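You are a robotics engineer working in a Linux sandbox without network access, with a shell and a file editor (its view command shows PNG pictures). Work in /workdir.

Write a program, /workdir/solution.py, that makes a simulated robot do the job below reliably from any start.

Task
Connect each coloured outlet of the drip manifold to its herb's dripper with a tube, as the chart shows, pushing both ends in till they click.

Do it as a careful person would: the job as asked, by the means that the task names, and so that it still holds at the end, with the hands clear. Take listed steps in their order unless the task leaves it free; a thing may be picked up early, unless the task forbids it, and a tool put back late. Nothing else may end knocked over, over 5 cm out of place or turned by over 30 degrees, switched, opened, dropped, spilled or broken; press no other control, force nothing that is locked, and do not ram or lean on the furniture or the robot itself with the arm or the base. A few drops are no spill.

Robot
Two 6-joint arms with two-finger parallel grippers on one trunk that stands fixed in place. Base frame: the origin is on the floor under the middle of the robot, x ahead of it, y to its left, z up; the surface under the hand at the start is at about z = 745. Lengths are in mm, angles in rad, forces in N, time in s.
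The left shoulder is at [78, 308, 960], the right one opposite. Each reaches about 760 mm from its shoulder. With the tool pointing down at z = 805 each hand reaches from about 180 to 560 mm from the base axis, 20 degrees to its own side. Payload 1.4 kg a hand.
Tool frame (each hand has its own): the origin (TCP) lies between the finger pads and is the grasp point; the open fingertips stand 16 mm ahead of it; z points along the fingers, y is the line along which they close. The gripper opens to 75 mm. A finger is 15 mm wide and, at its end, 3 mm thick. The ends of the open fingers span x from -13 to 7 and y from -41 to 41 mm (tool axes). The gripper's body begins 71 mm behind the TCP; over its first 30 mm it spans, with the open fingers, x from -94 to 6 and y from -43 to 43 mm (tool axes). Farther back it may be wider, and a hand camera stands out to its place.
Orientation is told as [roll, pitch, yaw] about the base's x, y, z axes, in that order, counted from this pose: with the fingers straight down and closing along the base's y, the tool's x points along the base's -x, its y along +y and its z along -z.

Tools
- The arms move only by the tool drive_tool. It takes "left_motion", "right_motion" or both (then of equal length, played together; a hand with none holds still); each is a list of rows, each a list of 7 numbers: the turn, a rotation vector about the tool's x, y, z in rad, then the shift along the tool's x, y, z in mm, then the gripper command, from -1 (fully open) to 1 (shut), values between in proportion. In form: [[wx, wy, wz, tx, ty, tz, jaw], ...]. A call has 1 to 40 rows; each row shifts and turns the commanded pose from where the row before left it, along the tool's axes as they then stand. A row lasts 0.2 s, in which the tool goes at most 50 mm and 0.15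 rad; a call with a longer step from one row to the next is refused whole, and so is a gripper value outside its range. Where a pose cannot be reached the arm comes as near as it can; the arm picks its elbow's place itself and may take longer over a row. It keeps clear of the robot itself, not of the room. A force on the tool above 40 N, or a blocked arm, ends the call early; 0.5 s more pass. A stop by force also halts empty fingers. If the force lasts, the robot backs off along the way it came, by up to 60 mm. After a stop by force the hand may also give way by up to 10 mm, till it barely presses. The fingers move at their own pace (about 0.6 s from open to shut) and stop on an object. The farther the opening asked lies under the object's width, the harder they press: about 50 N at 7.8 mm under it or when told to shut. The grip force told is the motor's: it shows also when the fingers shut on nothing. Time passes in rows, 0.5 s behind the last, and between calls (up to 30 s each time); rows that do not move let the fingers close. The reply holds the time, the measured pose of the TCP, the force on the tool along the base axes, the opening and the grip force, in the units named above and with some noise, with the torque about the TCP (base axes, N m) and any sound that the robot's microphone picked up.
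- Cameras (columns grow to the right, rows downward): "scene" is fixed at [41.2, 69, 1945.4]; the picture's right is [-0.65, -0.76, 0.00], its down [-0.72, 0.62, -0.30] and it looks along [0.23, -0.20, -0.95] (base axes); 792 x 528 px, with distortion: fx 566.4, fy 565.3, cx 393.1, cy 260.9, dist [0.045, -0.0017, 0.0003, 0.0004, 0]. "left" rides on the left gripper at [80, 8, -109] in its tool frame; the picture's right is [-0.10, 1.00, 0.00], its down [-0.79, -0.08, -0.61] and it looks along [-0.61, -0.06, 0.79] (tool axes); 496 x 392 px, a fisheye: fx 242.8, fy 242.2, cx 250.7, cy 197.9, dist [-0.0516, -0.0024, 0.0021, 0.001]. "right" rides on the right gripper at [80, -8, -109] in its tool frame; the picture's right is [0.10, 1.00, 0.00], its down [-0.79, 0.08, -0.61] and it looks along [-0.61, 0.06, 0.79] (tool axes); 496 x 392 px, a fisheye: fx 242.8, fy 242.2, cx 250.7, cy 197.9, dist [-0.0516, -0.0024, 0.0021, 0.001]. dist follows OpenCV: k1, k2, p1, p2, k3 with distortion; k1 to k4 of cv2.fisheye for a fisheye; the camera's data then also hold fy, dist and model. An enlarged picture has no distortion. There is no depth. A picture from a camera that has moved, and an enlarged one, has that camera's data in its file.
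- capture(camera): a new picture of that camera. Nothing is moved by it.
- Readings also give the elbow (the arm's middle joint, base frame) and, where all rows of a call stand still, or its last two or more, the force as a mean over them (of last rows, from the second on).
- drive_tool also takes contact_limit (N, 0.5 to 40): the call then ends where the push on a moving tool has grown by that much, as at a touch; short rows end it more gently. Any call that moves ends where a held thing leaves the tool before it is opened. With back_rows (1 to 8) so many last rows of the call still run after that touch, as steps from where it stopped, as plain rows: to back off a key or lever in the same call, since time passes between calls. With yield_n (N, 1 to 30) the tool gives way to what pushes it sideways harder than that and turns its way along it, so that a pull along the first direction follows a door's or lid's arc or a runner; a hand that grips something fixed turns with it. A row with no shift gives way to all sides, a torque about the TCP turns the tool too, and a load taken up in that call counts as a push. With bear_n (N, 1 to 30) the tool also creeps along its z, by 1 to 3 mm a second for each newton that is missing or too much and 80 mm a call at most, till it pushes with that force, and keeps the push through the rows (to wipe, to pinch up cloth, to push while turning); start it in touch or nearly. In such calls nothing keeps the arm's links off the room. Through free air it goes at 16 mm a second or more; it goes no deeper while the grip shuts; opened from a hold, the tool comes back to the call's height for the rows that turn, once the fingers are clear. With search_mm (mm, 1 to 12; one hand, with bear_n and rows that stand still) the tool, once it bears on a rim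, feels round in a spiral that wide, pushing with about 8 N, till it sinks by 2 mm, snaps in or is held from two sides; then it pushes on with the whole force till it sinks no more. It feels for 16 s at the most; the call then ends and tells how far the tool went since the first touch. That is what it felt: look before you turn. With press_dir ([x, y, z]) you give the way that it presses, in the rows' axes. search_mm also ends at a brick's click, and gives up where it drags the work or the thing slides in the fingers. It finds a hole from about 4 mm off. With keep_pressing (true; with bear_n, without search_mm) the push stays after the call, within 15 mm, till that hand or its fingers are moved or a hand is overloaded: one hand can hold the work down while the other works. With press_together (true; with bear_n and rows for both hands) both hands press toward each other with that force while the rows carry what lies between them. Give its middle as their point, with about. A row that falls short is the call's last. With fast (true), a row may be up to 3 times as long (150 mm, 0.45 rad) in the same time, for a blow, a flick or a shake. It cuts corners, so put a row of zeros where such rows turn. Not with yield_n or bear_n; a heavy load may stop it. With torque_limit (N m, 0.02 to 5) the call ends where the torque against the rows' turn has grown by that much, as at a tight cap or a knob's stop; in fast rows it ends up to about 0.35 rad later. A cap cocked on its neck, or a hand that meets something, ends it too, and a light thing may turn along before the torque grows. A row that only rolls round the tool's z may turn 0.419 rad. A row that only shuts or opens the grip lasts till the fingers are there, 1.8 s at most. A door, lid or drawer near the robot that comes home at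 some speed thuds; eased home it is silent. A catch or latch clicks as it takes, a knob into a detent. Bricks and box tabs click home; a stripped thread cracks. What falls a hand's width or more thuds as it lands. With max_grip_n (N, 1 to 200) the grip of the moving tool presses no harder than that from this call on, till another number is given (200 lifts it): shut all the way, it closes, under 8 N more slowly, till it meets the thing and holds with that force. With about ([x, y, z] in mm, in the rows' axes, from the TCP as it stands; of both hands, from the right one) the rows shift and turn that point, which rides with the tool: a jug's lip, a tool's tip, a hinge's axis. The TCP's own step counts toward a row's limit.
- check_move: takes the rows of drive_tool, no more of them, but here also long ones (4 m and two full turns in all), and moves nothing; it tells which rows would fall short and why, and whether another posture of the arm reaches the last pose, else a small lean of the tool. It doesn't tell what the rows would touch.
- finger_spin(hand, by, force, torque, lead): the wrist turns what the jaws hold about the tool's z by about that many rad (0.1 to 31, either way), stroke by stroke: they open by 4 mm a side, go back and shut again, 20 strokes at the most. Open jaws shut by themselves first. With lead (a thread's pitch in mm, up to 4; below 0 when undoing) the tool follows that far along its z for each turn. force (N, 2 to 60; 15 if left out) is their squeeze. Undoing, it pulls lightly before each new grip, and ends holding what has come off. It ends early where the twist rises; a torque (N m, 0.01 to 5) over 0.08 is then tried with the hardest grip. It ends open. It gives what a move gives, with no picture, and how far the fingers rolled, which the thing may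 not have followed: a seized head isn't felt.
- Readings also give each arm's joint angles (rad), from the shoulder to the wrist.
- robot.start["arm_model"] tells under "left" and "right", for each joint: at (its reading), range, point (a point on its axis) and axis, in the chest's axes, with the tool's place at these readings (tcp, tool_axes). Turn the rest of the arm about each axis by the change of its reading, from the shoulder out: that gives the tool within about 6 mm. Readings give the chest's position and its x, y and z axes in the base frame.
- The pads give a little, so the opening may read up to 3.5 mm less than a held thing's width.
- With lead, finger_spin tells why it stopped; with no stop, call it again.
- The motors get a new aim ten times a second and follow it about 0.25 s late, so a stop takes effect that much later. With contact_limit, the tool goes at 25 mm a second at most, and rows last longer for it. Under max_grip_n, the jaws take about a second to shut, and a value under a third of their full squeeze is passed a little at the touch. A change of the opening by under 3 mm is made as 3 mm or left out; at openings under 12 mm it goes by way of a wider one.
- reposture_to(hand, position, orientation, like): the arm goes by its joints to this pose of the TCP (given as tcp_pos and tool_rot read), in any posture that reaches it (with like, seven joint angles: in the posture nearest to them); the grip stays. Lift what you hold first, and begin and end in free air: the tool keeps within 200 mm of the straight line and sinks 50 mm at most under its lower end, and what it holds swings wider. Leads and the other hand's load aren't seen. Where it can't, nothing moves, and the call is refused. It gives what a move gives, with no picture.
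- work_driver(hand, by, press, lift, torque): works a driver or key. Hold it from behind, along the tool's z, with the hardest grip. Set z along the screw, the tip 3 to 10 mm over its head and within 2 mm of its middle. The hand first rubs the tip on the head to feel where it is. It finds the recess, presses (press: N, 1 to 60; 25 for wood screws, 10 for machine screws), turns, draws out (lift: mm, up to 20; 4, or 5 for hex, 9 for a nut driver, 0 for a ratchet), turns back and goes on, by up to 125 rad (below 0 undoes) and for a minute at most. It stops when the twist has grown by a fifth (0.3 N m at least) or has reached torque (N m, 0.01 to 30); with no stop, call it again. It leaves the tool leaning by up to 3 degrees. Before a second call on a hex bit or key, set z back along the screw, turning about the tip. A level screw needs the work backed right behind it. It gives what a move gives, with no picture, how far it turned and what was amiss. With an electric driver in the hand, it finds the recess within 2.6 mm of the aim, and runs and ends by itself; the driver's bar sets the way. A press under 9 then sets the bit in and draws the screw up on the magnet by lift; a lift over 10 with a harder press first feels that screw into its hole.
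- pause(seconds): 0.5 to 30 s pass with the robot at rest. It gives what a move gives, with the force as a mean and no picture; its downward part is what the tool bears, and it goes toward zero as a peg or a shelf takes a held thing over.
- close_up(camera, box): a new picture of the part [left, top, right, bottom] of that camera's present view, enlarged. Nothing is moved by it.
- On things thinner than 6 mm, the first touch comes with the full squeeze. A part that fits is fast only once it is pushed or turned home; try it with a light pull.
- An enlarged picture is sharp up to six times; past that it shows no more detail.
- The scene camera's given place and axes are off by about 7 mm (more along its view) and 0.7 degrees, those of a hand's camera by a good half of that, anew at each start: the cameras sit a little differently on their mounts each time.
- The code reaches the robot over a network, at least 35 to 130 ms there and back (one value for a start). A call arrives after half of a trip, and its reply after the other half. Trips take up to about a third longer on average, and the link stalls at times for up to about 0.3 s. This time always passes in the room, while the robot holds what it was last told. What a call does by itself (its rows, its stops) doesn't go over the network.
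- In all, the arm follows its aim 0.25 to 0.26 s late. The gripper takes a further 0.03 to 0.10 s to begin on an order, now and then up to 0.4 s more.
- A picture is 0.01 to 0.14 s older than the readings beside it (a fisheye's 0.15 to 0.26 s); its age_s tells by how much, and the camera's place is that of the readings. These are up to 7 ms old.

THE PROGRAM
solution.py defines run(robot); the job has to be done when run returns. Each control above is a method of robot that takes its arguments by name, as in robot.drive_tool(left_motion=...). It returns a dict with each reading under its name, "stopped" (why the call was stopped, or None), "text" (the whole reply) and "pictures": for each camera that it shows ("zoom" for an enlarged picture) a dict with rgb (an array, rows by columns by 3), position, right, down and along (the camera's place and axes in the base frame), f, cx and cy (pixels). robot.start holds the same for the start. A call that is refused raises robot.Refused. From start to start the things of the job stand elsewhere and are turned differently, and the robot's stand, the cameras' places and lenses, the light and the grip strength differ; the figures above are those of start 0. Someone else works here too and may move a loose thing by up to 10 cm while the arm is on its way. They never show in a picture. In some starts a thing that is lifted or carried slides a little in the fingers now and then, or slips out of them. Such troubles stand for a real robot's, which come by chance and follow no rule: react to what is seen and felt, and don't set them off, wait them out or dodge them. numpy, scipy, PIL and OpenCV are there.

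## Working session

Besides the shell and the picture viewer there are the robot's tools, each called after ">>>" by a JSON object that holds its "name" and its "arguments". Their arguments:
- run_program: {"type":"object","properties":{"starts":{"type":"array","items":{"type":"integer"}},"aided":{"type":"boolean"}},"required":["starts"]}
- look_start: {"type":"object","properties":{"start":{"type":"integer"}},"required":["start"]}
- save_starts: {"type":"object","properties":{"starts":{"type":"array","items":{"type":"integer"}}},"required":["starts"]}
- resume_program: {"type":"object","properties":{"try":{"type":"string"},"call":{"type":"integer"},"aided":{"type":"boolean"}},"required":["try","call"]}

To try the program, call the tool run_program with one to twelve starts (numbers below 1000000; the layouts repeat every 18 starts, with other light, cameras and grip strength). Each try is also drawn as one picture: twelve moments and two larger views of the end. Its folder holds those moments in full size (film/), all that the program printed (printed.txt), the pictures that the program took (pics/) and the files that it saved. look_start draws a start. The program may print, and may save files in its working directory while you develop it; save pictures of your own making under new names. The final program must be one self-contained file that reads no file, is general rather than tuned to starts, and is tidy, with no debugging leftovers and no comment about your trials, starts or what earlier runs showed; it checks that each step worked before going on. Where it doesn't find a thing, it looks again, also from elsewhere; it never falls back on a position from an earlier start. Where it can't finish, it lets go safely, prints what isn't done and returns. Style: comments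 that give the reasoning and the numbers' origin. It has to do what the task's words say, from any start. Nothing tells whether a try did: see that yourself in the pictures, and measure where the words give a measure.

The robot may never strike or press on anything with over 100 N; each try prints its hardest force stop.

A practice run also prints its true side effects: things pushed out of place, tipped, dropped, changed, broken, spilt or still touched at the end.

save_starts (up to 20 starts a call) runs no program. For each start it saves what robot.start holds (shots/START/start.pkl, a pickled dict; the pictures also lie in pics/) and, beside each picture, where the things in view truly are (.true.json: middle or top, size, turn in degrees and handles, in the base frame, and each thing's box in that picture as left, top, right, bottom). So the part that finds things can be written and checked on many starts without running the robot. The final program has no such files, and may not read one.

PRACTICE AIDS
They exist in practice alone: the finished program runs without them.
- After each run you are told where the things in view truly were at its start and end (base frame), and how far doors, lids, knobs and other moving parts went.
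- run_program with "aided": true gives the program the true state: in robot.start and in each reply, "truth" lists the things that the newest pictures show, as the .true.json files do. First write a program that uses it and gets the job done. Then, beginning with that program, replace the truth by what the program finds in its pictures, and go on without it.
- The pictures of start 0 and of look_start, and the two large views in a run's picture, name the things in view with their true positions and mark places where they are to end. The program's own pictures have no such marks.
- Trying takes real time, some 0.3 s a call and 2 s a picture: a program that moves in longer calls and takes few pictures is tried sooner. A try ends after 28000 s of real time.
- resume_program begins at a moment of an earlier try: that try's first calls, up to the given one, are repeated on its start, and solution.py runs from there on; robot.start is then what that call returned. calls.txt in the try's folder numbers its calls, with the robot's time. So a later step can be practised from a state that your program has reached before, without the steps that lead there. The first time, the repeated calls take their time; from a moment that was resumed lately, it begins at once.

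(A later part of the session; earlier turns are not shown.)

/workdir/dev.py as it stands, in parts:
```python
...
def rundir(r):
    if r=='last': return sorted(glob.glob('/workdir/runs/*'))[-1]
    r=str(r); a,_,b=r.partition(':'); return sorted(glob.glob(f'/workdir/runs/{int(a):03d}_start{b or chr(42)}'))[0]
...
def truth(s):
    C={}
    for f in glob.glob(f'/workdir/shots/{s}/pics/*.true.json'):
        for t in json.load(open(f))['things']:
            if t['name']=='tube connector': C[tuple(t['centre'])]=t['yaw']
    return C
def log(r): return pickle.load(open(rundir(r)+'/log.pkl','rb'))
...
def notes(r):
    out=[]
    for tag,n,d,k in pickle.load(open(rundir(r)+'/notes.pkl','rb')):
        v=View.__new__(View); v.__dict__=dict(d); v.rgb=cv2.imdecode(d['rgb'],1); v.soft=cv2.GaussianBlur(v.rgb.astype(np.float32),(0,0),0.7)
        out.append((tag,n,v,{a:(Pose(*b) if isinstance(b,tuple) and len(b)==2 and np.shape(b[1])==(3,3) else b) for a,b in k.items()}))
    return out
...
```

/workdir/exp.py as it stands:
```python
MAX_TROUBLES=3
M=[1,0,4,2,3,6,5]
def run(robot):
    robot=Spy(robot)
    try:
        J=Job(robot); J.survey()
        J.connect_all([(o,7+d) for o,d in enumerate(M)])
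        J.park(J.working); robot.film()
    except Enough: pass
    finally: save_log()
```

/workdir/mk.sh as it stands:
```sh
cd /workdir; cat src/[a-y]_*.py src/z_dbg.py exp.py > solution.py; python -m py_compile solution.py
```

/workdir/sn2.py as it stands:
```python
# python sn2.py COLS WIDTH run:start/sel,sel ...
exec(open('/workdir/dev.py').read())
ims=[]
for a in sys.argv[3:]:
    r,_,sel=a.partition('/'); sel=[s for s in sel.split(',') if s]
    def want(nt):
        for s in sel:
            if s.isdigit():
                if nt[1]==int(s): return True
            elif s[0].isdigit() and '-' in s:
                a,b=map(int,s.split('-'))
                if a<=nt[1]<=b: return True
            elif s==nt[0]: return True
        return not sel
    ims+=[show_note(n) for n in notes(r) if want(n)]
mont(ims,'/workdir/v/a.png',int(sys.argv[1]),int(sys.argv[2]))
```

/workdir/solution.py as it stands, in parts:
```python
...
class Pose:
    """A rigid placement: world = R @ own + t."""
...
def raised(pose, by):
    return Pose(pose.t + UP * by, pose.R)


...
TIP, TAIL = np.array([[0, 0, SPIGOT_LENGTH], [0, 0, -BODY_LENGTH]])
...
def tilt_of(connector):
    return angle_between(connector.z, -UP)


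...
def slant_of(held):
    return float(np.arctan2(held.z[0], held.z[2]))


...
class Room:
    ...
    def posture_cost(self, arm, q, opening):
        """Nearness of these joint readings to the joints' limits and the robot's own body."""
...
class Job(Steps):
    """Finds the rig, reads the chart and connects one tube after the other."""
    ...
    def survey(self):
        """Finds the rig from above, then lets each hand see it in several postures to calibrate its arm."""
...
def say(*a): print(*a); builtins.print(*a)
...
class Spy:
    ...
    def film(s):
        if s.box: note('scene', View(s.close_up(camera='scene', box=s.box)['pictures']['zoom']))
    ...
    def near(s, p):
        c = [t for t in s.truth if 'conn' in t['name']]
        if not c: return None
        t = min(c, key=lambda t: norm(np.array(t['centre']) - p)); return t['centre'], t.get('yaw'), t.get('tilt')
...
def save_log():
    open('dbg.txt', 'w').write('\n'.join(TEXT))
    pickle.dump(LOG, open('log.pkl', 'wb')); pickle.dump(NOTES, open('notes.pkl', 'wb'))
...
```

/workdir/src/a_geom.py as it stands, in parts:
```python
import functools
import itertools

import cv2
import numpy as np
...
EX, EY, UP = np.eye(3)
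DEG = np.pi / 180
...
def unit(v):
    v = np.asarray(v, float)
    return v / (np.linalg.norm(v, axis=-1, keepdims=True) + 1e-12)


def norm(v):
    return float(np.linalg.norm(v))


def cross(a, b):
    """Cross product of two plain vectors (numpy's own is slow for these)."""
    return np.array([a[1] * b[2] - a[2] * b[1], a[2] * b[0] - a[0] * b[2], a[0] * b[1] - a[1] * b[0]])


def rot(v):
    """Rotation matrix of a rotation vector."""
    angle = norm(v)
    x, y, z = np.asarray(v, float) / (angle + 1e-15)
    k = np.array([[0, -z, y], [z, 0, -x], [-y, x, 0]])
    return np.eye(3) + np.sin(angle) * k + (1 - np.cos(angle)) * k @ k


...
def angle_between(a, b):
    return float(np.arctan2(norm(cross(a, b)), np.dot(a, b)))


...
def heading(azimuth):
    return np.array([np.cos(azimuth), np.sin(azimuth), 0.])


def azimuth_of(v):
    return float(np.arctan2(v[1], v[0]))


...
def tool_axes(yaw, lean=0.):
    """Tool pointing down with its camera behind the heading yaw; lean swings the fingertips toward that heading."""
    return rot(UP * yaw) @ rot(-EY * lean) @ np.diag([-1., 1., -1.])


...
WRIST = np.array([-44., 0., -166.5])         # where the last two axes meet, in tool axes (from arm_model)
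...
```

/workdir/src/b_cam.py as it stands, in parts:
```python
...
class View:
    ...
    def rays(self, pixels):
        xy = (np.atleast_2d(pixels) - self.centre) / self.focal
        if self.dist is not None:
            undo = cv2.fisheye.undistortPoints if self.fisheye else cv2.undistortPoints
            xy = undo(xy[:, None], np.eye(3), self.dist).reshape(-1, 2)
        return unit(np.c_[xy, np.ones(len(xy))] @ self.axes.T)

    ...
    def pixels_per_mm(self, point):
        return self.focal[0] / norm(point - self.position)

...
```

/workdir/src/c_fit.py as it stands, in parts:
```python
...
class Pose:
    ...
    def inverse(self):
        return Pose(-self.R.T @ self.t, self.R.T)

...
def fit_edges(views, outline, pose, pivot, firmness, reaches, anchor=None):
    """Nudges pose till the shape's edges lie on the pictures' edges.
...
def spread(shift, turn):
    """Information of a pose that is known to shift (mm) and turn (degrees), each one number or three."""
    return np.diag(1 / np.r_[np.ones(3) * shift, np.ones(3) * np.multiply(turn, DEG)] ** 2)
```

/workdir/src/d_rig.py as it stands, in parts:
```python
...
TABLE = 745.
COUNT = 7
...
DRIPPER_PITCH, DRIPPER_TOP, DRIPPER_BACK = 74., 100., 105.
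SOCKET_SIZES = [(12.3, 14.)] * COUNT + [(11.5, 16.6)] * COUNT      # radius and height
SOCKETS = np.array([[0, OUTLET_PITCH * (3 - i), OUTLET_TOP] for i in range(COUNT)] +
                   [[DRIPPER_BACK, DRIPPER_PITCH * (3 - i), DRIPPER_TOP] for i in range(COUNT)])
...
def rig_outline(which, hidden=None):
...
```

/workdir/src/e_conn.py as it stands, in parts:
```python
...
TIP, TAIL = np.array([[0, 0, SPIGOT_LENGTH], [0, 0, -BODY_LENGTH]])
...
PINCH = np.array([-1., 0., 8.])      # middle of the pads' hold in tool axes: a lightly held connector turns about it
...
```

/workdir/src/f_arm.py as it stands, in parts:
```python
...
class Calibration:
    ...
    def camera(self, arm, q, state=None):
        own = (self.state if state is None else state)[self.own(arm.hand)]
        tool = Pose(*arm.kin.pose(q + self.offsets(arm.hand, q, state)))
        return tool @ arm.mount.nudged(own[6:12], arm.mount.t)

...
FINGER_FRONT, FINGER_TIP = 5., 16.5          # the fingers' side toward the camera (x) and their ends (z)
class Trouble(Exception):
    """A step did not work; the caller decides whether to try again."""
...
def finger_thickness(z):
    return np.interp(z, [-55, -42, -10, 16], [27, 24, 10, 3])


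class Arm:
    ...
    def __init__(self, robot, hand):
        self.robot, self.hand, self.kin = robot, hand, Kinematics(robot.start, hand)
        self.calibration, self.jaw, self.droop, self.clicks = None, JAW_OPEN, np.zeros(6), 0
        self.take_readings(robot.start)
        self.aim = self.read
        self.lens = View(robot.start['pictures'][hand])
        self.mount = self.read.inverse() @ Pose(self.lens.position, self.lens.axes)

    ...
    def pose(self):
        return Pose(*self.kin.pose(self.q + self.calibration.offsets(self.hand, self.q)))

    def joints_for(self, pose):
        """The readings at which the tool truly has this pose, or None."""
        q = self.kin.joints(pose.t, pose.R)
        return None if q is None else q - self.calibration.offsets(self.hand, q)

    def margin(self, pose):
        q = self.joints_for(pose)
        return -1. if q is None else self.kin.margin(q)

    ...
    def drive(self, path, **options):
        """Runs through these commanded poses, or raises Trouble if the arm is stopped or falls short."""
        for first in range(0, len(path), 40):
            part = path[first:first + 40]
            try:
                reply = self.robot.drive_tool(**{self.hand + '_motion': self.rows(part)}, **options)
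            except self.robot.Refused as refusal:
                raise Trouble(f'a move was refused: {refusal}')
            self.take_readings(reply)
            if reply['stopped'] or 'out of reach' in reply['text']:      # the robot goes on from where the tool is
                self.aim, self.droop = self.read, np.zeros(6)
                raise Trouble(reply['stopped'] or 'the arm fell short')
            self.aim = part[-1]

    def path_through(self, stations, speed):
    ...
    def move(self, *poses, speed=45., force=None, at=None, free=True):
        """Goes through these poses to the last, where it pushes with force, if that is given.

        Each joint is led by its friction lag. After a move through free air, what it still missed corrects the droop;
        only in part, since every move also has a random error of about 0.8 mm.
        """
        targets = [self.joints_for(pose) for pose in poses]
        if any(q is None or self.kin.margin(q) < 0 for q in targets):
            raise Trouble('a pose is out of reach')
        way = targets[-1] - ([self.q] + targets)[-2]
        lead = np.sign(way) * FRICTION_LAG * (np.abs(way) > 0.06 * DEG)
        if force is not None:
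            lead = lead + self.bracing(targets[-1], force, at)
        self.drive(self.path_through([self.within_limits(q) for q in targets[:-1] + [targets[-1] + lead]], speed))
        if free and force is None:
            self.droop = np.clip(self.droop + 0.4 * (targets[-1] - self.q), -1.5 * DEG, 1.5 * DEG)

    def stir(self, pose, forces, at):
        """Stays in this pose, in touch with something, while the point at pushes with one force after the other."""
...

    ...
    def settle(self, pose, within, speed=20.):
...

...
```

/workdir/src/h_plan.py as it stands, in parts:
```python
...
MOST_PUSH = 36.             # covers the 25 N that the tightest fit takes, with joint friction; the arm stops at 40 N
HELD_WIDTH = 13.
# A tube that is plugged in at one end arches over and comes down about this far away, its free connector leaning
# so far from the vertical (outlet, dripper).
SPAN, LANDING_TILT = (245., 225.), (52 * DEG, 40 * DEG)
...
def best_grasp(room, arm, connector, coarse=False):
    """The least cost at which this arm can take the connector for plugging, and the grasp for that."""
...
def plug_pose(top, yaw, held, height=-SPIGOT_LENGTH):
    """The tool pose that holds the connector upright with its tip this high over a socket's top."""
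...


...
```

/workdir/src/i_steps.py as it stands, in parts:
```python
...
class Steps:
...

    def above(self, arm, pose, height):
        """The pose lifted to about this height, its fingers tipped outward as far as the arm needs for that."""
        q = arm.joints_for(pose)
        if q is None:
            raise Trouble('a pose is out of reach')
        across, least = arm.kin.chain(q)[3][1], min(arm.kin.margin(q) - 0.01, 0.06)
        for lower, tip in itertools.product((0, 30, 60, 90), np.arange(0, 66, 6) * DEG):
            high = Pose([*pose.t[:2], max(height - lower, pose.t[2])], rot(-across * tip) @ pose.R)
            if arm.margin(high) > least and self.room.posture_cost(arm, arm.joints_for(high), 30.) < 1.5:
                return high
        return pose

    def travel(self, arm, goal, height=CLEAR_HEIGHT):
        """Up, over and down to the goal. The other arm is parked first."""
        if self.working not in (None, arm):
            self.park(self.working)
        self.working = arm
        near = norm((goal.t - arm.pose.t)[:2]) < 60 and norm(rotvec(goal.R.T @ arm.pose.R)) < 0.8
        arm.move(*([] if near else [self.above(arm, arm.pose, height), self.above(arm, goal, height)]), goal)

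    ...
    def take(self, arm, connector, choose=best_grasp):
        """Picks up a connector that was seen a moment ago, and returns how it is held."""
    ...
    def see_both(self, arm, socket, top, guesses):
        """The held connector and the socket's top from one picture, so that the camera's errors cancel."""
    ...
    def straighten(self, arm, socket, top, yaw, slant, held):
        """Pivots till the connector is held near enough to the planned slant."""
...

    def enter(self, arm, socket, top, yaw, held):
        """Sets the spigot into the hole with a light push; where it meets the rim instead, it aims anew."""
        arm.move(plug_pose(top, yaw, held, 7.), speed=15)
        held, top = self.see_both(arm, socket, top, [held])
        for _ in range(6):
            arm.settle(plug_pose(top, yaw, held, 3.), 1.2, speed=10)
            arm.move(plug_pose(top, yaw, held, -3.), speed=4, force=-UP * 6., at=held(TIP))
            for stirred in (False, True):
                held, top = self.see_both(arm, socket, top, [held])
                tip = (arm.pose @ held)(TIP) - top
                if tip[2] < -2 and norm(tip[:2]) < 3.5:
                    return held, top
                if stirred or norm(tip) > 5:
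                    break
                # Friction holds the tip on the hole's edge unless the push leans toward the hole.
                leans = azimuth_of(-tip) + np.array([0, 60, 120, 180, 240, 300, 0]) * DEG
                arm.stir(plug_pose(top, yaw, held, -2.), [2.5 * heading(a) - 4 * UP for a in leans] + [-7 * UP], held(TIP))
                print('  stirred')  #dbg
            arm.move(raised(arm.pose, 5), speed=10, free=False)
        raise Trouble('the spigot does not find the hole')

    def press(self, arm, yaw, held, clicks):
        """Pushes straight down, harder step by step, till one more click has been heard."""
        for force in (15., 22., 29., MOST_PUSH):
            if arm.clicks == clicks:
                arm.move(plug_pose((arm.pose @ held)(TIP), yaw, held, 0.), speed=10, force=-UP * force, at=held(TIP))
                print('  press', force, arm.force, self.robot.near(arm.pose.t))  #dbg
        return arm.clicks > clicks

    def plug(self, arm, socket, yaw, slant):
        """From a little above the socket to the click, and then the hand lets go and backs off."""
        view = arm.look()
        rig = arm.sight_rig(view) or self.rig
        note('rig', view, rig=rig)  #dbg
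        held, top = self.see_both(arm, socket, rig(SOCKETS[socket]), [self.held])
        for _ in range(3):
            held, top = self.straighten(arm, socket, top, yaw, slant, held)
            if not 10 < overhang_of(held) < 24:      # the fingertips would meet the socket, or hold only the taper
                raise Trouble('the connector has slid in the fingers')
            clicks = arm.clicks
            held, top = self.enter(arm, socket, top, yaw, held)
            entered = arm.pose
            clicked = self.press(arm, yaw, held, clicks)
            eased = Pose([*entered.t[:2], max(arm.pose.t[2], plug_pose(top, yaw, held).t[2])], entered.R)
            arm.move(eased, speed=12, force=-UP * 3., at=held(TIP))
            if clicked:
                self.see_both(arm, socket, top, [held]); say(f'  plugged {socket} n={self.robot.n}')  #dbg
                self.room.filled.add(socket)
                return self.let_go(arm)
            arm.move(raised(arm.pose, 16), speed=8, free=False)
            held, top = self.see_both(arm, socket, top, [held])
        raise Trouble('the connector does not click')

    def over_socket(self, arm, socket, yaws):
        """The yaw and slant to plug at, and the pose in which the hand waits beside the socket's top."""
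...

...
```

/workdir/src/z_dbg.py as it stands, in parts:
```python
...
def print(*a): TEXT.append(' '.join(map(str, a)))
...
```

View /workdir/v/a.png

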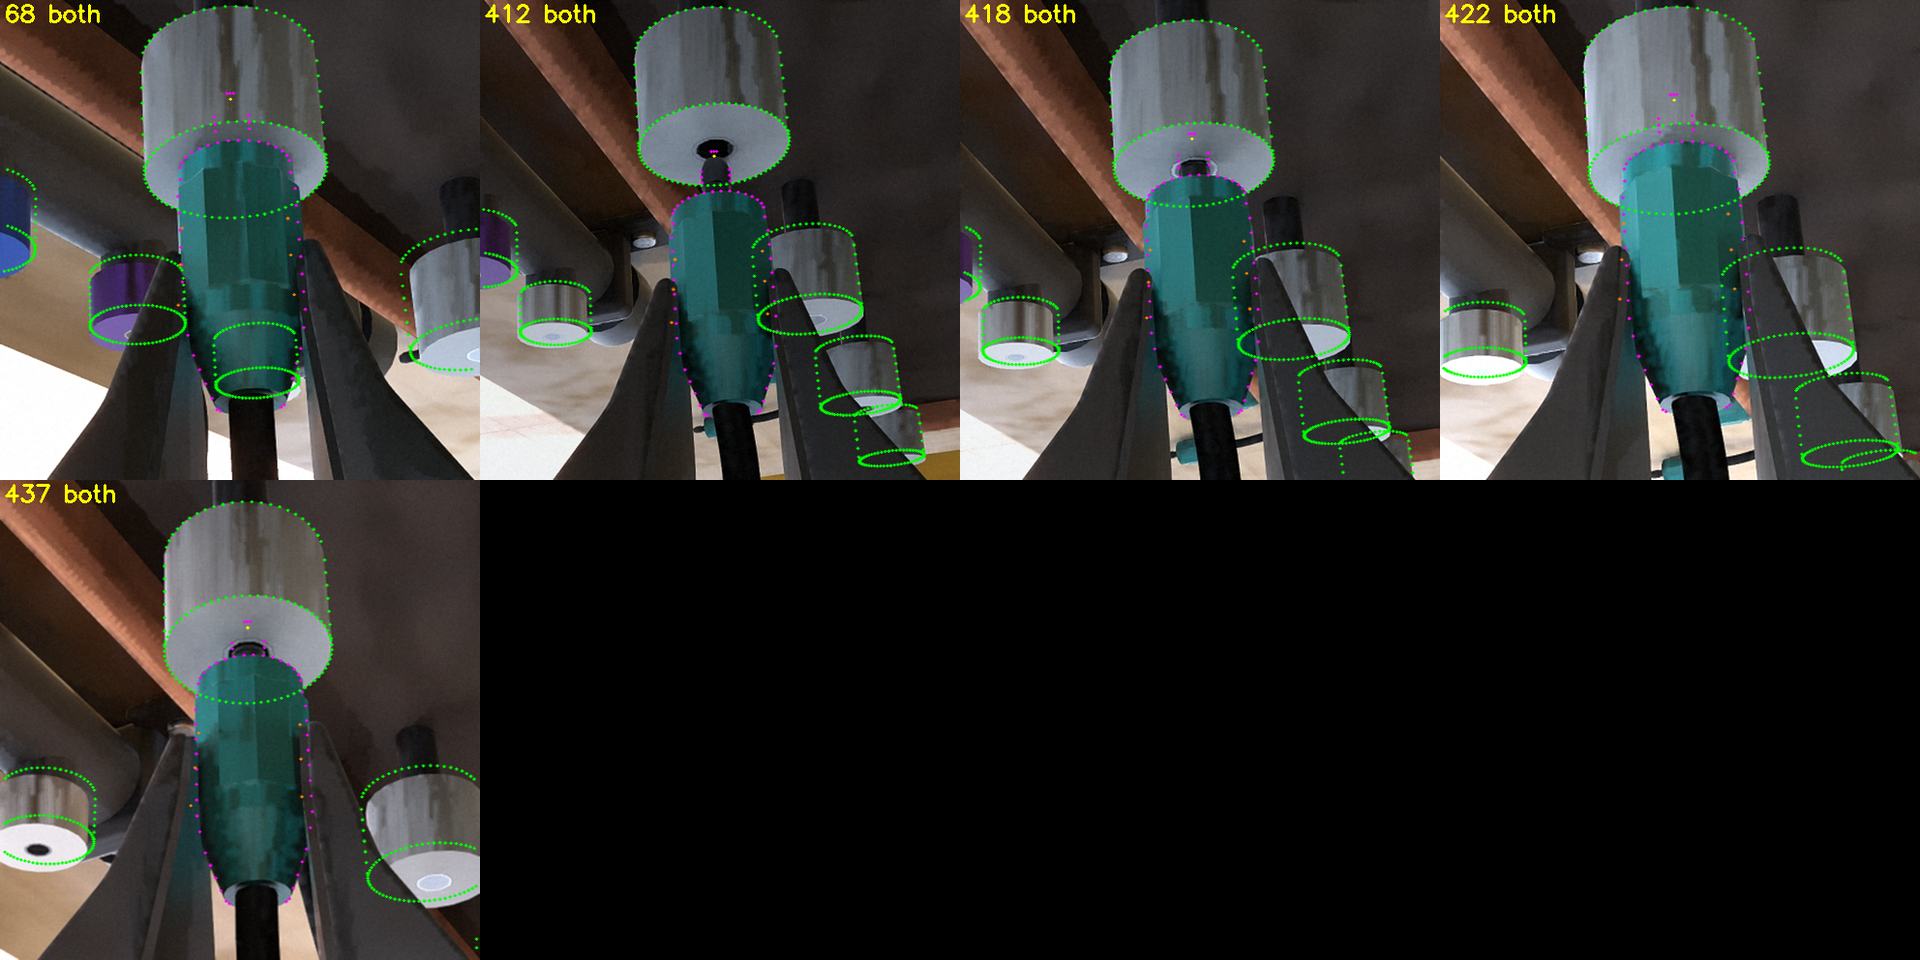

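```bash
cd /workdir; cat > t19.py <<'E'
exec(open('dev.py').read())
def hides(tool,width):
    to_tool, half = tool.inverse(), width/2
    def hidden(view, points):
        eye = to_tool(view.position); rays = to_tool(points) - eye
        share = (FINGER_FRONT - eye[0]) / np.minimum(rays[..., 0], -1e-6)
        y, z = np.abs(eye[1] + share * rays[..., 1]), eye[2] + share * rays[..., 2]
        return (z < -55) | ((z < FINGER_TIP) & (y > half - 0.5) & (y < half + finger_thickness(z)))
    return hidden
if __name__=='__main__':
  for run in sys.argv[1:]:
    N=notes(run); L=log(run); rig0=None
    for j,(tag,n,v,k) in enumerate(N):
        if tag=='rig': rig0=(n,k['rig'])
        if tag!='both': continue
        c=k['conn']; tops=k['rig'](SOCKETS); s=int(np.linalg.norm(tops-c(TIP),axis=1).argmin()); top=tops[s]
        ray=unit(top-v.position); H=hides(k['tool'],k['w'])
        # socket with free depth
        rig,q,_=fit_edges([v],rig_outline([s],H),k['rig'],top,spread(20,0.2),np.array([1.2,0.8,0.5,0.4])*v.pixels_per_mm(top))
        free=rig(SOCKETS[s])
        T=[t for t in L[n][2].get('truth',[]) if 'conn' in t['name']]
        t=min(T,key=lambda t:norm(np.array(t['centre'])-c.t)) if T else None
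        dz=t['centre'][2]-20-TABLE-SOCKETS[s,2] if t and norm(np.array(t['centre'])-c.t)<30 else None
        line=f'{run} {n} s{s} th {angle_between(ray,-UP)/DEG:.0f} q {q:.2f} free-used {(free-top)@ray:.1f} '
        if rig0 and n==rig0[0]+1: line+=f'FREE-WIDE {(free-rig0[1](SOCKETS[s]))@ray:.1f} '
        if dz is not None:
            d=c(TIP)-(free+UP*dz); side=unit(cross(UP,ray)); up=cross(ray,side)
            if dz<1 and norm(d)<8: line+=f'dz {dz:.0f} along {d@ray:.1f} side {d@side:.1f} up {d@up:.1f}  off-pinch {cross((k["tool"].inverse()@c).t-PINCH,(k["tool"].inverse()@c).z)[1]:.1f}'
        if 'WIDE' in line or 'along' in line: print(line)
E
python t19.py 27:2 28:2 28:6 2>&1 | awk '{ if ($0 ~ /WIDE/) print; else if (last != $3 " " $11 $12) print; last=$3 " " $11 $12 }' | cut -c1-120 | head -120; ls runs | tail -8
```

```text
27:2 52 s4 th 41 q 0.94 free-used 0.3 FREE-WIDE 2.4 
27:2 65 s4 th 50 q 0.77 free-used 0.1 dz -4 along -0.3 side -0.1 up -0.4  off-pinch 4.2
27:2 69 s4 th 52 q 0.80 free-used 0.0 dz -10 along 0.2 side -0.1 up -0.6  off-pinch 5.9
27:2 97 s10 th 47 q 0.95 free-used 0.5 FREE-WIDE 4.9 
27:2 114 s10 th 59 q 0.95 free-used 0.0 dz 0 along 0.6 side -0.9 up 1.4  off-pinch 1.8
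27:2 122 s10 th 61 q 0.81 free-used 0.0 dz -4 along -4.3 side 0.3 up 0.6  off-pinch -1.7
27:2 132 s10 th 55 q 0.79 free-used -0.2 dz -9 along -5.7 side 0.1 up 0.2  off-pinch -3.7
27:2 169 s9 th 49 q 0.96 free-used 0.3 FREE-WIDE 3.6 
27:2 206 s9 th 71 q 0.84 free-used 0.1 dz 0 along 4.9 side 1.0 up 2.3  off-pinch 4.8
27:2 315 s3 th 65 q 0.60 free-used -0.2 FREE-WIDE -1.0 
27:2 328 s3 th 52 q 0.54 free-used 0.4 dz -4 along -0.5 side -0.3 up 0.6  off-pinch -1.5
27:2 332 s3 th 55 q 0.55 free-used -0.3 dz -10 along -0.1 side -0.0 up -0.5  off-pinch -0.1
27:2 357 s9 th 60 q 0.96 free-used 0.2 FREE-WIDE 4.2 
28:2 51 s4 th 58 q 0.90 free-used 0.1 FREE-WIDE 0.7 
28:2 67 s4 th 41 q 0.77 free-used 0.1 dz -4 along -2.2 side -0.1 up 0.1  off-pinch -5.0
28:2 71 s4 th 42 q 0.79 free-used -0.1 dz -10 along -3.3 side 0.1 up 0.5  off-pinch -5.9
28:2 92 s10 th 45 q 0.94 free-used 0.7 FREE-WIDE 5.9 
28:2 110 s10 th 60 q 0.92 free-used 0.1 dz 0 along 0.8 side 1.2 up 1.7  off-pinch 0.9
28:2 117 s10 th 62 q 0.78 free-used 0.1 dz -4 along -3.0 side 0.0 up -0.2  off-pinch 0.9
28:2 121 s10 th 64 q 0.77 free-used -0.1 dz -10 along -2.9 side -0.1 up -0.2  off-pinch 1.0
28:2 140 s3 th 61 q 0.71 free-used 0.2 FREE-WIDE 0.8 
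28:2 154 s3 th 52 q 0.60 free-used -4.1 dz 0 along 0.2 side 2.8 up -0.4  off-pinch 0.9
28:2 161 s3 th 53 q 0.65 free-used -1.6 dz -4 along 1.0 side -0.0 up -0.3  off-pinch 1.2
28:2 165 s3 th 55 q 0.53 free-used -0.5 dz -10 along -1.2 side 0.3 up 0.1  off-pinch 0.5
28:2 261 s9 th 57 q 0.93 free-used 0.3 FREE-WIDE 4.2 
28:2 282 s9 th 51 q 0.95 free-used -0.1 dz 0 along 0.5 side 2.1 up 3.4  off-pinch 1.6
28:2 286 s9 th 55 q 0.81 free-used 0.1 dz -2 along -6.7 side 0.3 up -0.1  off-pinch -0.4
28:2 292 s9 th 56 q 0.93 free-used 0.0 dz 0 along -0.8 side -0.7 up 2.6  off-pinch 0.4
28:2 310 s9 th 58 q 0.79 free-used 0.0 dz -4 along -2.6 side -0.0 up -0.7  off-pinch 2.5
28:2 314 s9 th 60 q 0.76 free-used -0.1 dz -10 along -2.4 side 0.0 up -0.6  off-pinch 4.0
28:2 346 s3 th 58 q 0.74 free-used 0.1 FREE-WIDE 2.2 
28:2 381 s3 th 48 q 0.65 free-used 0.1 dz -4 along -1.6 side 0.0 up 0.4  off-pinch 4.0
28:2 385 s3 th 50 q 0.69 free-used -0.1 dz -10 along -0.9 side 0.1 up -0.1  off-pinch 4.2
28:2 404 s11 th 53 q 0.97 free-used 0.3 FREE-WIDE 4.6 
28:2 429 s11 th 50 q 0.81 free-used 0.2 dz -3 along -3.9 side -0.4 up 0.5  off-pinch 3.7
28:2 431 s11 th 50 q 0.77 free-used 0.0 dz -4 along -3.6 side -0.0 up -0.0  off-pinch 4.6
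28:2 441 s11 th 53 q 0.82 free-used -0.1 dz -10 along -3.1 side 0.0 up -0.4  off-pinch 5.3
28:2 474 s2 th 60 q 0.79 free-used 0.2 FREE-WIDE 2.2 
28:2 492 s2 th 65 q 0.67 free-used 0.1 dz -4 along -1.2 side -0.0 up 0.2  off-pinch 1.3
28:2 496 s2 th 67 q 0.67 free-used -0.0 dz -10 along -0.4 side -0.0 up -0.4  off-pinch 3.0
28:2 527 s8 th 56 q 0.76 free-used 0.3 FREE-WIDE 5.7 
28:2 586 s8 th 38 q 0.94 free-used 0.2 FREE-WIDE 6.1 
28:2 633 s8 th 43 q 0.96 free-used 0.3 FREE-WIDE 6.7 
28:6 48 s10 th 49 q 1.00 free-used 0.3 FREE-WIDE 5.4 
28:6 62 s10 th 54 q 0.92 free-used 0.1 dz 0 along 0.8 side -0.5 up 2.1  off-pinch 2.5
28:6 64 s10 th 58 q 0.84 free-used -0.1 dz -4 along -3.0 side -0.0 up -0.4  off-pinch 2.1
28:6 68 s10 th 59 q 0.79 free-used -0.1 dz -10 along -2.8 side -0.1 up -0.7  off-pinch 2.9
28:6 93 s4 th 39 q 0.95 free-used 0.3 FREE-WIDE 3.0 
28:6 99 s4 th 45 q 0.80 free-used 0.2 dz -4 along -3.5 side -0.0 up 0.8  off-pinch 1.0
28:6 151 s4 th 38 q 0.93 free-used 0.6 FREE-WIDE 4.4 
28:6 157 s4 th 45 q 0.81 free-used 0.2 dz -4 along -2.2 side 0.0 up 0.4  off-pinch 2.7
28:6 161 s4 th 47 q 0.82 free-used -0.1 dz -10 along -2.4 side 0.1 up 0.3  off-pinch 2.5
28:6 277 s4 th 39 q 0.91 free-used 0.3 FREE-WIDE 2.8 
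28:6 284 s4 th 54 q 0.74 free-used 0.1 dz -4 along -1.3 side -0.0 up 0.3  off-pinch 1.7
28:6 288 s4 th 56 q 0.72 free-used -0.1 dz -10 along -0.6 side -0.1 up -0.5  off-pinch 2.3
28:6 330 s4 th 38 q 0.91 free-used 0.3 FREE-WIDE 2.5 
28:6 336 s4 th 45 q 0.77 free-used 0.1 dz -4 along -2.3 side 0.1 up 0.3  off-pinch 0.3
28:6 340 s4 th 46 q 0.77 free-used -0.0 dz -10 along -2.8 side 0.1 up 0.5  off-pinch -0.1
28:6 387 s10 th 58 q 0.96 free-used 0.2 FREE-WIDE 4.5 
28:6 410 s10 th 57 q 0.96 free-used 0.1 dz 0 along 0.1 side -0.6 up 1.7  off-pinch 3.0
28:6 418 s10 th 59 q 0.80 free-used -0.0 dz -4 along -3.0 side 0.0 up -0.6  off-pinch 2.3
28:6 422 s10 th 61 q 0.78 free-used -0.1 dz -10 along -3.5 side 0.1 up -0.4  off-pinch 2.5
28:6 442 s3 th 53 q 0.79 free-used 0.1 FREE-WIDE 0.4 
28:6 455 s3 th 40 q 0.70 free-used 0.1 dz -4 along -4.6 side 0.0 up 0.5  off-pinch -2.4
28:6 473 s3 th 37 q 0.73 free-used -0.0 dz -5 along -6.4 side 0.1 up 1.0  off-pinch -3.1
28:6 507 s3 th 35 q 0.90 free-used 0.3 FREE-WIDE 2.4 
28:6 514 s3 th 40 q 0.63 free-used 0.3 dz 0 along -0.8 side -0.9 up 2.0  off-pinch 0.1
28:6 516 s3 th 41 q 0.62 free-used 0.0 dz -4 along -2.9 side 0.1 up 0.5  off-pinch -0.3
28:6 546 s3 th 39 q 0.58 free-used 0.5 dz -3 along -4.5 side 0.3 up 1.3  off-pinch -1.7
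28:6 548 s3 th 39 q 0.59 free-used 0.1 dz -4 along -4.3 side 0.1 up 1.0  off-pinch -1.6
28:6 566 s3 th 37 q 0.92 free-used 0.5 FREE-WIDE 3.0 
28:6 573 s3 th 40 q 0.74 free-used 0.1 dz -4 along -4.5 side 0.1 up 0.6  off-pinch -2.0
28:6 595 s3 th 40 q 0.77 free-used -0.0 dz -5 along -7.5 side 0.0 up 1.2  off-pinch -4.1
28:6 650 s3 th 57 q 0.79 free-used 0.2 FREE-WIDE 1.0 
28:6 675 s3 th 40 q 0.79 free-used 0.2 dz 0 along -2.3 side -0.1 up 2.9  off-pinch 1.6
28:6 683 s3 th 41 q 0.81 free-used 0.0 dz -4 along -6.9 side 0.6 up 2.9  off-pinch -3.9
28:6 685 s3 th 29 q 0.75 free-used -0.1 dz -5 along -3.6 side -0.1 up -0.2  off-pinch 3.1
28:6 691 s3 th 43 q 0.76 free-used -0.0 dz -4 along -1.7 side 0.4 up 1.0  off-pinch 1.7
28:6 698 s3 th 44 q 0.74 free-used -0.5 dz -10 along -4.4 side 0.1 up 0.9  off-pinch 1.4
025_start2
025_start6
026_start2
026_start6
027_start2
027_start6
028_start2
028_start6
```

```bash
cd /workdir; cp -r src old/src_028; python - <<'E'
import re
def sub(f,a,b,n=1):
    s=open(f).read(); assert a in s,(f,a); open(f,'w').write(s.replace(a,b) if n==0 else s.replace(a,b,n))
sub('src/a_geom.py','import itertools\n','import itertools\nimport re\n')
sub('src/d_rig.py','[(12.3, 14.)] * COUNT + [(11.5, 16.6)] * COUNT','[(12.1, 13.8)] * COUNT + [(11.2, 16.2)] * COUNT')
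f='src/f_arm.py'
sub(f,"""        self.aim = self.read
        self.lens""","""        self.aim, self.aim_known = self.read, True
        self.lens""")
sub(f,'''        """Runs through these commanded poses, or raises Trouble if the arm is stopped or falls short."""''',
'''        """Runs through these commanded poses, or raises Trouble if the arm is stopped or falls short.

        The rows are steps, so the robot's commanded pose has to be kept track of. After a stop it goes on from where
        the tool is; after falling short, it does so in position or in turn, whichever was missed.
        """''')
sub(f,"""            if reply['stopped'] or 'out of reach' in reply['text']:      # the robot goes on from where the tool is
                self.aim, self.droop = self.read, np.zeros(6)
                raise Trouble(reply['stopped'] or 'the arm fell short')
            self.aim = part[-1]
""","""            self.aim, short = part[-1], re.search(r'short by ([\\d.]+) mm', reply['text'])
            if reply['stopped'] or (short and float(short[1]) > 0):
                self.aim, self.aim_known = self.read, False
                raise Trouble(reply['stopped'] or 'the arm fell short')
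            if short:
                self.aim, self.aim_known = Pose(self.aim.t, self.read.R), False
""")
sub(f,"""        if any(q is None or self.kin.margin(q) < 0 for q in targets):
            raise Trouble('a pose is out of reach')
""","""        if targets[-1] is None or self.kin.margin(targets[-1]) < -0.08:
            raise Trouble('a pose is out of reach')
        targets = [q for q in targets if q is not None]
""")
sub(f,"""        if free and force is None:
            self.droop = np.clip(self.droop + 0.4 * (targets[-1] - self.q), -1.5 * DEG, 1.5 * DEG)
""","""        if free and force is None and self.aim_known:
            self.droop = np.clip(self.droop + 0.4 * (targets[-1] - self.q), -1.5 * DEG, 1.5 * DEG)
        elif free and force is None:
            self.aim, self.aim_known = Pose(*self.kin.pose(self.q + lead + self.droop)), True
""")
f='src/i_steps.py'
s=open(f).read()
a=s.index("    def above(self"); b=s.index("    def travel(self")
s=s[:a]+'''    def above(self, arm, pose, height):
        """The pose lifted to about this height. As far as the arm needs it, the fingers tip outward, and failing that
        the pose stays lower or comes nearer."""
        q, out = arm.joints_for(pose), unit((pose(WRIST) - arm.kin.base) * [1, 1, 0])
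        least = 0.06 if q is None else np.clip(arm.kin.margin(q) - 0.01, 0.02, 0.06)
        options = itertools.product(np.arange(0, 73, 6) * DEG, range(0, 181, 30), (0, 30, 60, 100, -30))
        for tip, lower, nearer in sorted(options, key=lambda o: o[0] / (65 * DEG) + o[1] / 30 + abs(o[2]) / 28):
            high = Pose([*(pose.t - nearer * out)[:2], max(height - lower, pose.t[2])], rot(cross(out, UP) * tip) @ pose.R)
            if arm.margin(high) > least and self.room.posture_cost(arm, arm.joints_for(high), 30.) < 1.5:
                return high
        return pose

'''+s[b:]
a=s.index("    def enter(self"); b=s.index("    def press(self")
s=s[:a]+'''    def sight_tip(self, arm, socket, top, held):
        """Like see_both, and also the line of sight. Along that a picture tells little, so the distances stay."""
        seen, seen_top = self.see_both(arm, socket, top, [held])
        ray = unit(top - self.room.calibration.camera(arm, arm.q).t)
        own_ray = arm.pose.R.T @ ray
        self.held = Pose(seen.t - own_ray * ((seen(TAIL / 3) - held(TAIL / 3)) @ own_ray), seen.R)
        return self.held, seen_top - ray * ((seen_top - top) @ ray), ray

    def enter(self, arm, socket, top, yaw, held):
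        """Sets the spigot into the hole with a light push; where it meets the rim instead, it aims anew."""
        arm.move(plug_pose(top, yaw, held, 7.), speed=15)
        held, top = self.see_both(arm, socket, top, [held])
        for _ in range(5):
            arm.settle(plug_pose(top, yaw, held, 3.), 1.2, speed=10)
            arm.move(plug_pose(top, yaw, held, -3.), speed=4, force=-UP * 6., at=held(TIP))
            for stirred in (False, True):
                held, top, ray = self.sight_tip(arm, socket, top, held)
                tip = (arm.pose @ held)(TIP)
                miss, aside = tip - (top - ENTRY_DEPTH * UP), unit(cross(UP, ray))
                print(f'  entry side {miss @ aside:.1f} up {miss @ cross(ray, aside):.1f} along {miss @ ray:.1f} theta {angle_between(ray, -UP) / DEG:.0f}', self.robot.near(tip))  #dbg
                # A tip on the rim short of the hole looks like one in it, but stirring would have moved it.
                if abs(miss @ aside) < 0.8 and abs(miss @ cross(ray, aside)) < 1.3 and (stirred or miss @ ray > -3):
                    return held, top + ray * (miss @ ray)
                touching = top + ray * (tip - top)[2] / ray[2]      # the top, given that the tip rests on it
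                if stirred or norm(touching - tip) > 8:
                    break
                # Friction holds the tip on the hole's edge unless the push leans toward the hole.
                leans = azimuth_of(touching - tip) + np.array([0, 60, 120, 180, 240, 300, 0]) * DEG
                arm.stir(plug_pose(touching, yaw, held, -2.), [2.5 * heading(a) - 4 * UP for a in leans] + [-7 * UP], held(TIP))
            on_top = norm(touching - tip) < 8 and norm(touching - top) < 8
            top = touching if on_top else top
            arm.move(raised(arm.pose, 5 if on_top else 15), speed=10, free=False)
        raise Trouble('the spigot does not find the hole')

'''+s[b:]
s=s.replace("arm.move(eased, speed=12, force=-UP * 3., at=held(TIP))","arm.move(eased, speed=12, force=-UP * 1., at=held(TIP))")
open(f,'w').write(s)
sub('src/h_plan.py','HELD_WIDTH = 13.\n','HELD_WIDTH = 13.\nENTRY_DEPTH = 4.            # so far a spigot slides into its hole before the seal holds it back\n')
E
cat > exp_lay.py <<'E'
MAX_TROUBLES=3
def run(robot):
    robot=Spy(robot)
    try:
        J=Job(robot); J.survey()
        arm=J.arms[1]; c=min(J.loose,key=lambda c:best_grasp(J.room,arm,c)[0])
        J.take(arm,c)
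        def report(tag,socket=None):
            robot.capture(camera='scene')
            C=[t for t in robot.truth if 'conn' in t['name']]; T=[t for t in robot.truth if t['name']=='drip tube']
            e1=np.array((arm.pose@J.held)(TAIL)); 
            i=max(range(len(T)),key=lambda i:T[i]['top_z']); k=robot.truth.index(T[i])
            cs=[t for t in robot.truth[k+1:k+3] if 'conn' in t['name']]
            e2=max(cs,key=lambda t:norm(np.array(t['centre'])-e1)) if cs else None
            if e2 is None: say(tag,'none'); return
            d=np.array(e2['centre'])-(arm.pose.t if socket is None else J.rig(SOCKETS[socket]))
            say(tag,'r',round(norm(d[:2])),'az',round(azimuth_of(d)/DEG),'dz',round(d[2]),'z',e2['centre'][2],'tilt',e2['tilt'],'yaw',e2['yaw'],'| hand z',round(arm.pose.t[2]),'conn tilt',round(tilt_of(arm.pose@J.held)/DEG),'az',round(azimuth_of(-(arm.pose@J.held).z)/DEG))
        def trial(socket,az,dy,out,mode,height=340):
            az=az*DEG
            try: yaw,slant,goal=J.over_socket(arm,socket,[(0,az+dy*DEG)])
            except Trouble: say('no',socket,az/DEG,dy); return
            R=tool_axes(yaw,20*DEG)
            far=J.above(arm,Pose(goal.t+out*heading(az),R),TABLE+height)
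            arm.move(J.above(arm,arm.pose,TABLE+height),far,speed=30)
            if mode=='hang': robot.pause(seconds=1.5); report(f'  hang {height}')
            if mode=='old': arm.move(Pose(goal.t+out*heading(az)+55*UP,R),raised(goal,15),goal,speed=20)
            else: arm.move(J.above(arm,Pose(goal.t+out*heading(az),R),TABLE+290),Pose(goal.t+0.4*out*heading(az)+60*UP,R),raised(goal,15),goal,speed=20)
            report(f's{socket} az {az/DEG:.0f} dy {dy} out {out} {mode} got {norm((far.t-goal.t)[:2]):.0f}:',socket); robot.film()
            return yaw,slant
        for rep in range(2):
            trial(3,108,0,180,'hang'); trial(3,108,0,180,'hang',530)
            for s,az,dy in ((4,108,0),(4,108,-30),(9,108,0),(9,70,0),(6,-100,25),(13,-90,0),(13,-110,30)):
                trial(s,az,dy,90,'old'); trial(s,az,dy,150,'new'); trial(s,az,dy,210,'new')
            if rep==0:
                yaw,slant=trial(3,108,0,180,'new')
                held,top=J.see_both(arm,3,J.rig(SOCKETS[3]),[J.held]); held,top=J.straighten(arm,3,top,yaw,slant,held); say('slant',slant_of(held)/DEG)
    except Enough: pass
    finally: save_log()
E
cp exp.py exp_job.py; cp exp_lay.py exp.py; sh mk.sh; python -m py_compile solution.py && echo ok
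```

```text
ok
```

>>> {"name": "run_program", "arguments": {"starts": [2], "aided": true}}

```text
start 2: the program ran to its end; ended at 517 s after 252 calls; force stops 0; side effects: drip tube a is still touched; picture: runs/029_start2/film.png
truly, at the start (base frame, mm): drip tube middle [507.0, 332.0, 749.0]; tube connector middle [347.0, 324.0, 752.0], turned -87.0 degrees; tube connector middle [666.0, 340.0, 752.0], turned -87.0 degrees; drip tube middle [506.0, -320.0, 749.0]; tube connector middle [348.0, -294.0, 752.0], turned -99.0 degrees; tube connector middle [664.0, -346.0, 752.0], turned -99.0 degrees; drip tube middle [422.0, 289.0, 749.0]; tube connector middle [262.0, 300.0, 752.0], turned -94.0 degrees; tube connector middle [582.0, 278.0, 752.0], turned -94.0 degrees; drip tube middle [431.0, -286.0, 749.0]; tube connector middle [272.0, -272.0, 752.0], turned -95.0 degrees; tube connector middle [591.0, -299.0, 752.0], turned -95.0 degrees; drip tube middle [433.0, 386.0, 749.0]; tube connector middle [273.0, 392.0, 752.0], turned -93.0 degrees; tube connector middle [593.0, 378.0, 752.0], turned -93.0 degrees; drip tube middle [470.0, -396.0, 749.0]
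truly, at the end (base frame, mm): drip tube middle [507.0, 328.0, 749.0]; tube connector middle [346.0, 324.0, 752.0], turned -89.0 degrees; tube connector middle [666.0, 341.0, 752.0], turned -82.0 degrees; drip tube middle [508.0, -306.0, 749.0]; tube connector middle [349.0, -290.0, 752.0], turned -89.0 degrees; tube connector middle [663.0, -345.0, 752.0], turned -107.0 degrees; drip tube middle [422.0, 294.0, 749.0]; tube connector middle [266.0, 326.0, 752.0], turned -104.0 degrees; tube connector middle [581.0, 278.0, 752.0], turned -93.0 degrees; drip tube middle [431.0, -285.0, 749.0]; tube connector middle [271.0, -272.0, 752.0], turned -94.0 degrees; tube connector middle [591.0, -299.0, 752.0], turned -95.0 degrees; drip tube middle [433.0, 386.0, 749.0]; tube connector middle [273.0, 392.0, 752.0], turned -93.0 degrees; tube connector middle [593.0, 378.0, 752.0], turned -93.0 degrees; drip tube middle [462.0, -347.0, 850.0]
  hang 340 none
s3 az 108 dy 0 out 180 hang got 180: none
  hang 530 none
s3 az 108 dy 0 out 180 hang got 180: none
s4 az 108 dy 0 out 90 old got 90: none
s4 az 108 dy 0 out 150 new got 150: none
s4 az 108 dy 0 out 210 new got 210: none
s4 az 108 dy -30 out 90 old got 90: none
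s4 az 108 dy -30 out 150 new got 150: none
s4 az 108 dy -30 out 210 new got 210: none
s9 az 108 dy 0 out 90 old got 90: none
s9 az 108 dy 0 out 150 new got 150: none
s9 az 108 dy 0 out 210 new got 210: none
s9 az 70 dy 0 out 90 old got 90: none
s9 az 70 dy 0 out 150 new got 150: none
s9 az 70 dy 0 out 210 new got 182: none
s6 az -100 dy 25 out 90 old got 90: none
s6 az -100 dy 25 out 150 new got 150: none
s6 az -100 dy 25 out 210 new got 210: none
s13 az -90 dy 0 out 90 old got 90: none
s13 az -90 dy 0 out 150 new got 150: none
s13 az -90 dy 0 out 210 new got 210: none
s13 az -110 dy 30 out 90 old got 90: none
s13 az -110 dy 30 out 150 new got 150: none
s13 az -110 dy 30 out 210 new got 210: none
s3 az 108 dy 0 out 180 new got 180: none
slant 34.94278168540617
  hang 340 none
s3 az 108 dy 0 out 180 hang got 180: none
  hang 530 none
s3 az 108 dy 0 out 180 hang got 180: none
s4 az 108 dy 0 out 90 old got 90: none
s4 az 108 dy 0 out 150 new got 150: none
s4 az 108 dy 0 out 210 new got 210: none
s4 az 108 dy -30 out 90 old got 90: none
s4 az 108 dy -30 out 150 new got 150: none
s4 az 108 dy -30 out 210 new got 210: none
s9 az 108 dy 0 out 90 old got 90: none
s9 az 108 dy 0 out 150 new got 150: none
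s9 az 108 dy 0 out 210 new got 210: none
s9 az 70 dy 0 out 90 old got 90: none
s9 az 70 dy 0 out 150 new got 150: none
s9 az 70 dy 0 out 210 new got 210: none
s6 az -100 dy 25 out 90 old got 90: none
s6 az -100 dy 25 out 150 new got 150: none
s6 az -100 dy 25 out 210 new got 210: none
s13 az -90 dy 0 out 90 old got 90: none
s13 az -90 dy 0 out 150 new got 150: none
s13 az -90 dy 0 out 210 new got 210: none
s13 az -110 dy 30 out 90 old got 90: none
s13 az -110 dy 30 out 150 new got 150: none
s13 az -110 dy 30 out 210 new got 210: none
```

```bash
cd /workdir; python - <<'E'
exec(open('dev.py').read())
L=log('29:2')
for i in range(44,56):
    name,k,r=L[i]
    if 'truth' in r: print(i,name,[(t['name'][:9],t['centre'],t.get('corners'),t.get('top_z')) for t in r['truth'] if t['centre'][2]>755 and 'tube' in t['name']])
    else: print(i,name)
E
python sn2.py 5 400 29:2/scene
```

```text
44 drive_tool [('drip tube', [470.0, -396.0, 762.0], [[609.0, -405.0, 752.0], [331.0, -390.0, 785.0], [331.0, -390.0, 785.0], [609.0, -405.0, 752.0]], 786.0)]
45 close_up [('drip tube', [470.0, -396.0, 762.0], [[609.0, -405.0, 752.0], [331.0, -390.0, 785.0], [331.0, -390.0, 785.0], [609.0, -405.0, 752.0]], 786.0)]
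46 drive_tool [('drip tube', [212.0, 294.0, 1017.0], [[262.0, 210.0, 1084.0], [169.0, 353.0, 900.0], [169.0, 353.0, 900.0], [262.0, 210.0, 1084.0]], 1097.0)]
47 drive_tool [('drip tube', [233.0, 287.0, 1005.0], [[262.0, 210.0, 1084.0], [219.0, 334.0, 876.0], [219.0, 334.0, 876.0], [262.0, 210.0, 1084.0]], 1097.0)]
48 pause [('drip tube', [229.0, 290.0, 1007.0], [[262.0, 210.0, 1084.0], [211.0, 342.0, 881.0], [211.0, 342.0, 881.0], [262.0, 210.0, 1084.0]], 1097.0)]
49 capture [('drip tube', [227.0, 289.0, 1007.0], [[262.0, 210.0, 1084.0], [206.0, 338.0, 881.0], [206.0, 338.0, 881.0], [262.0, 210.0, 1084.0]], 1097.0)]
50 drive_tool [('drip tube', [244.0, 105.0, 782.0], [[316.0, 36.0, 841.0], [187.0, 137.0, 671.0], [187.0, 136.0, 665.0], [316.0, 36.0, 841.0]], 856.0)]
51 capture [('drip tube', [244.0, 105.0, 782.0], [[316.0, 36.0, 841.0], [187.0, 137.0, 671.0], [187.0, 136.0, 665.0], [316.0, 36.0, 841.0]], 856.0)]
52 close_up [('drip tube', [244.0, 105.0, 782.0], [[316.0, 36.0, 841.0], [187.0, 137.0, 671.0], [187.0, 136.0, 665.0], [316.0, 36.0, 841.0]], 856.0)]
53 drive_tool [('drip tube', [219.0, 284.0, 1200.0], [[262.0, 212.0, 1270.0], [200.0, 335.0, 1074.0], [200.0, 334.0, 1080.0], [258.0, 213.0, 1275.0]], 1287.0)]
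54 pause [('drip tube', [218.0, 270.0, 1192.0], [[262.0, 212.0, 1270.0], [201.0, 298.0, 1060.0], [200.0, 298.0, 1066.0], [262.0, 212.0, 1270.0]], 1286.0)]
55 capture [('drip tube', [218.0, 270.0, 1192.0], [[262.0, 212.0, 1270.0], [201.0, 297.0, 1060.0], [200.0, 297.0, 1066.0], [262.0, 212.0, 1270.0]], 1286.0)]
```

```bash
cd /workdir; python - <<'E'
exec(open('dev.py').read())
L=log('29:2'); txt=[l for l in open(rundir('29:2')+'/dbg.txt') if 'none' in l.lower() and ('got' in l or 'hang' in l)]
caps=[i for i,(n,k,r) in enumerate(L) if n=='capture' and k['camera']=='scene'][1:]
rig=Pose([330,0,745],rot(UP*0*DEG))
for i,l in zip(caps,txt):
    r=L[i][2]; T=[t for t in r['truth'] if t['name']=='drip tube']; t=max(T,key=lambda t:t['top_z'])
    h=np.array(r['right_tcp_pos']); C=np.array(t['corners']); e=C[np.linalg.norm(C-h,axis=1).argmax()]
    m=re.match(r's(\d+)',l); o=rig(SOCKETS[int(m[1])]) if m else h; d=e-o
    print(i,l.strip()[:-5],'r',round(norm(d[:2])),'az',round(azimuth_of(d)/DEG),'z',e[2],'dz',round(d[2]), 'x',e[0]-330)
E
```

```text
Traceback (most recent call last):
  File "<stdin>", line 7, in <module>
KeyError: 'right_tcp_pos'
```

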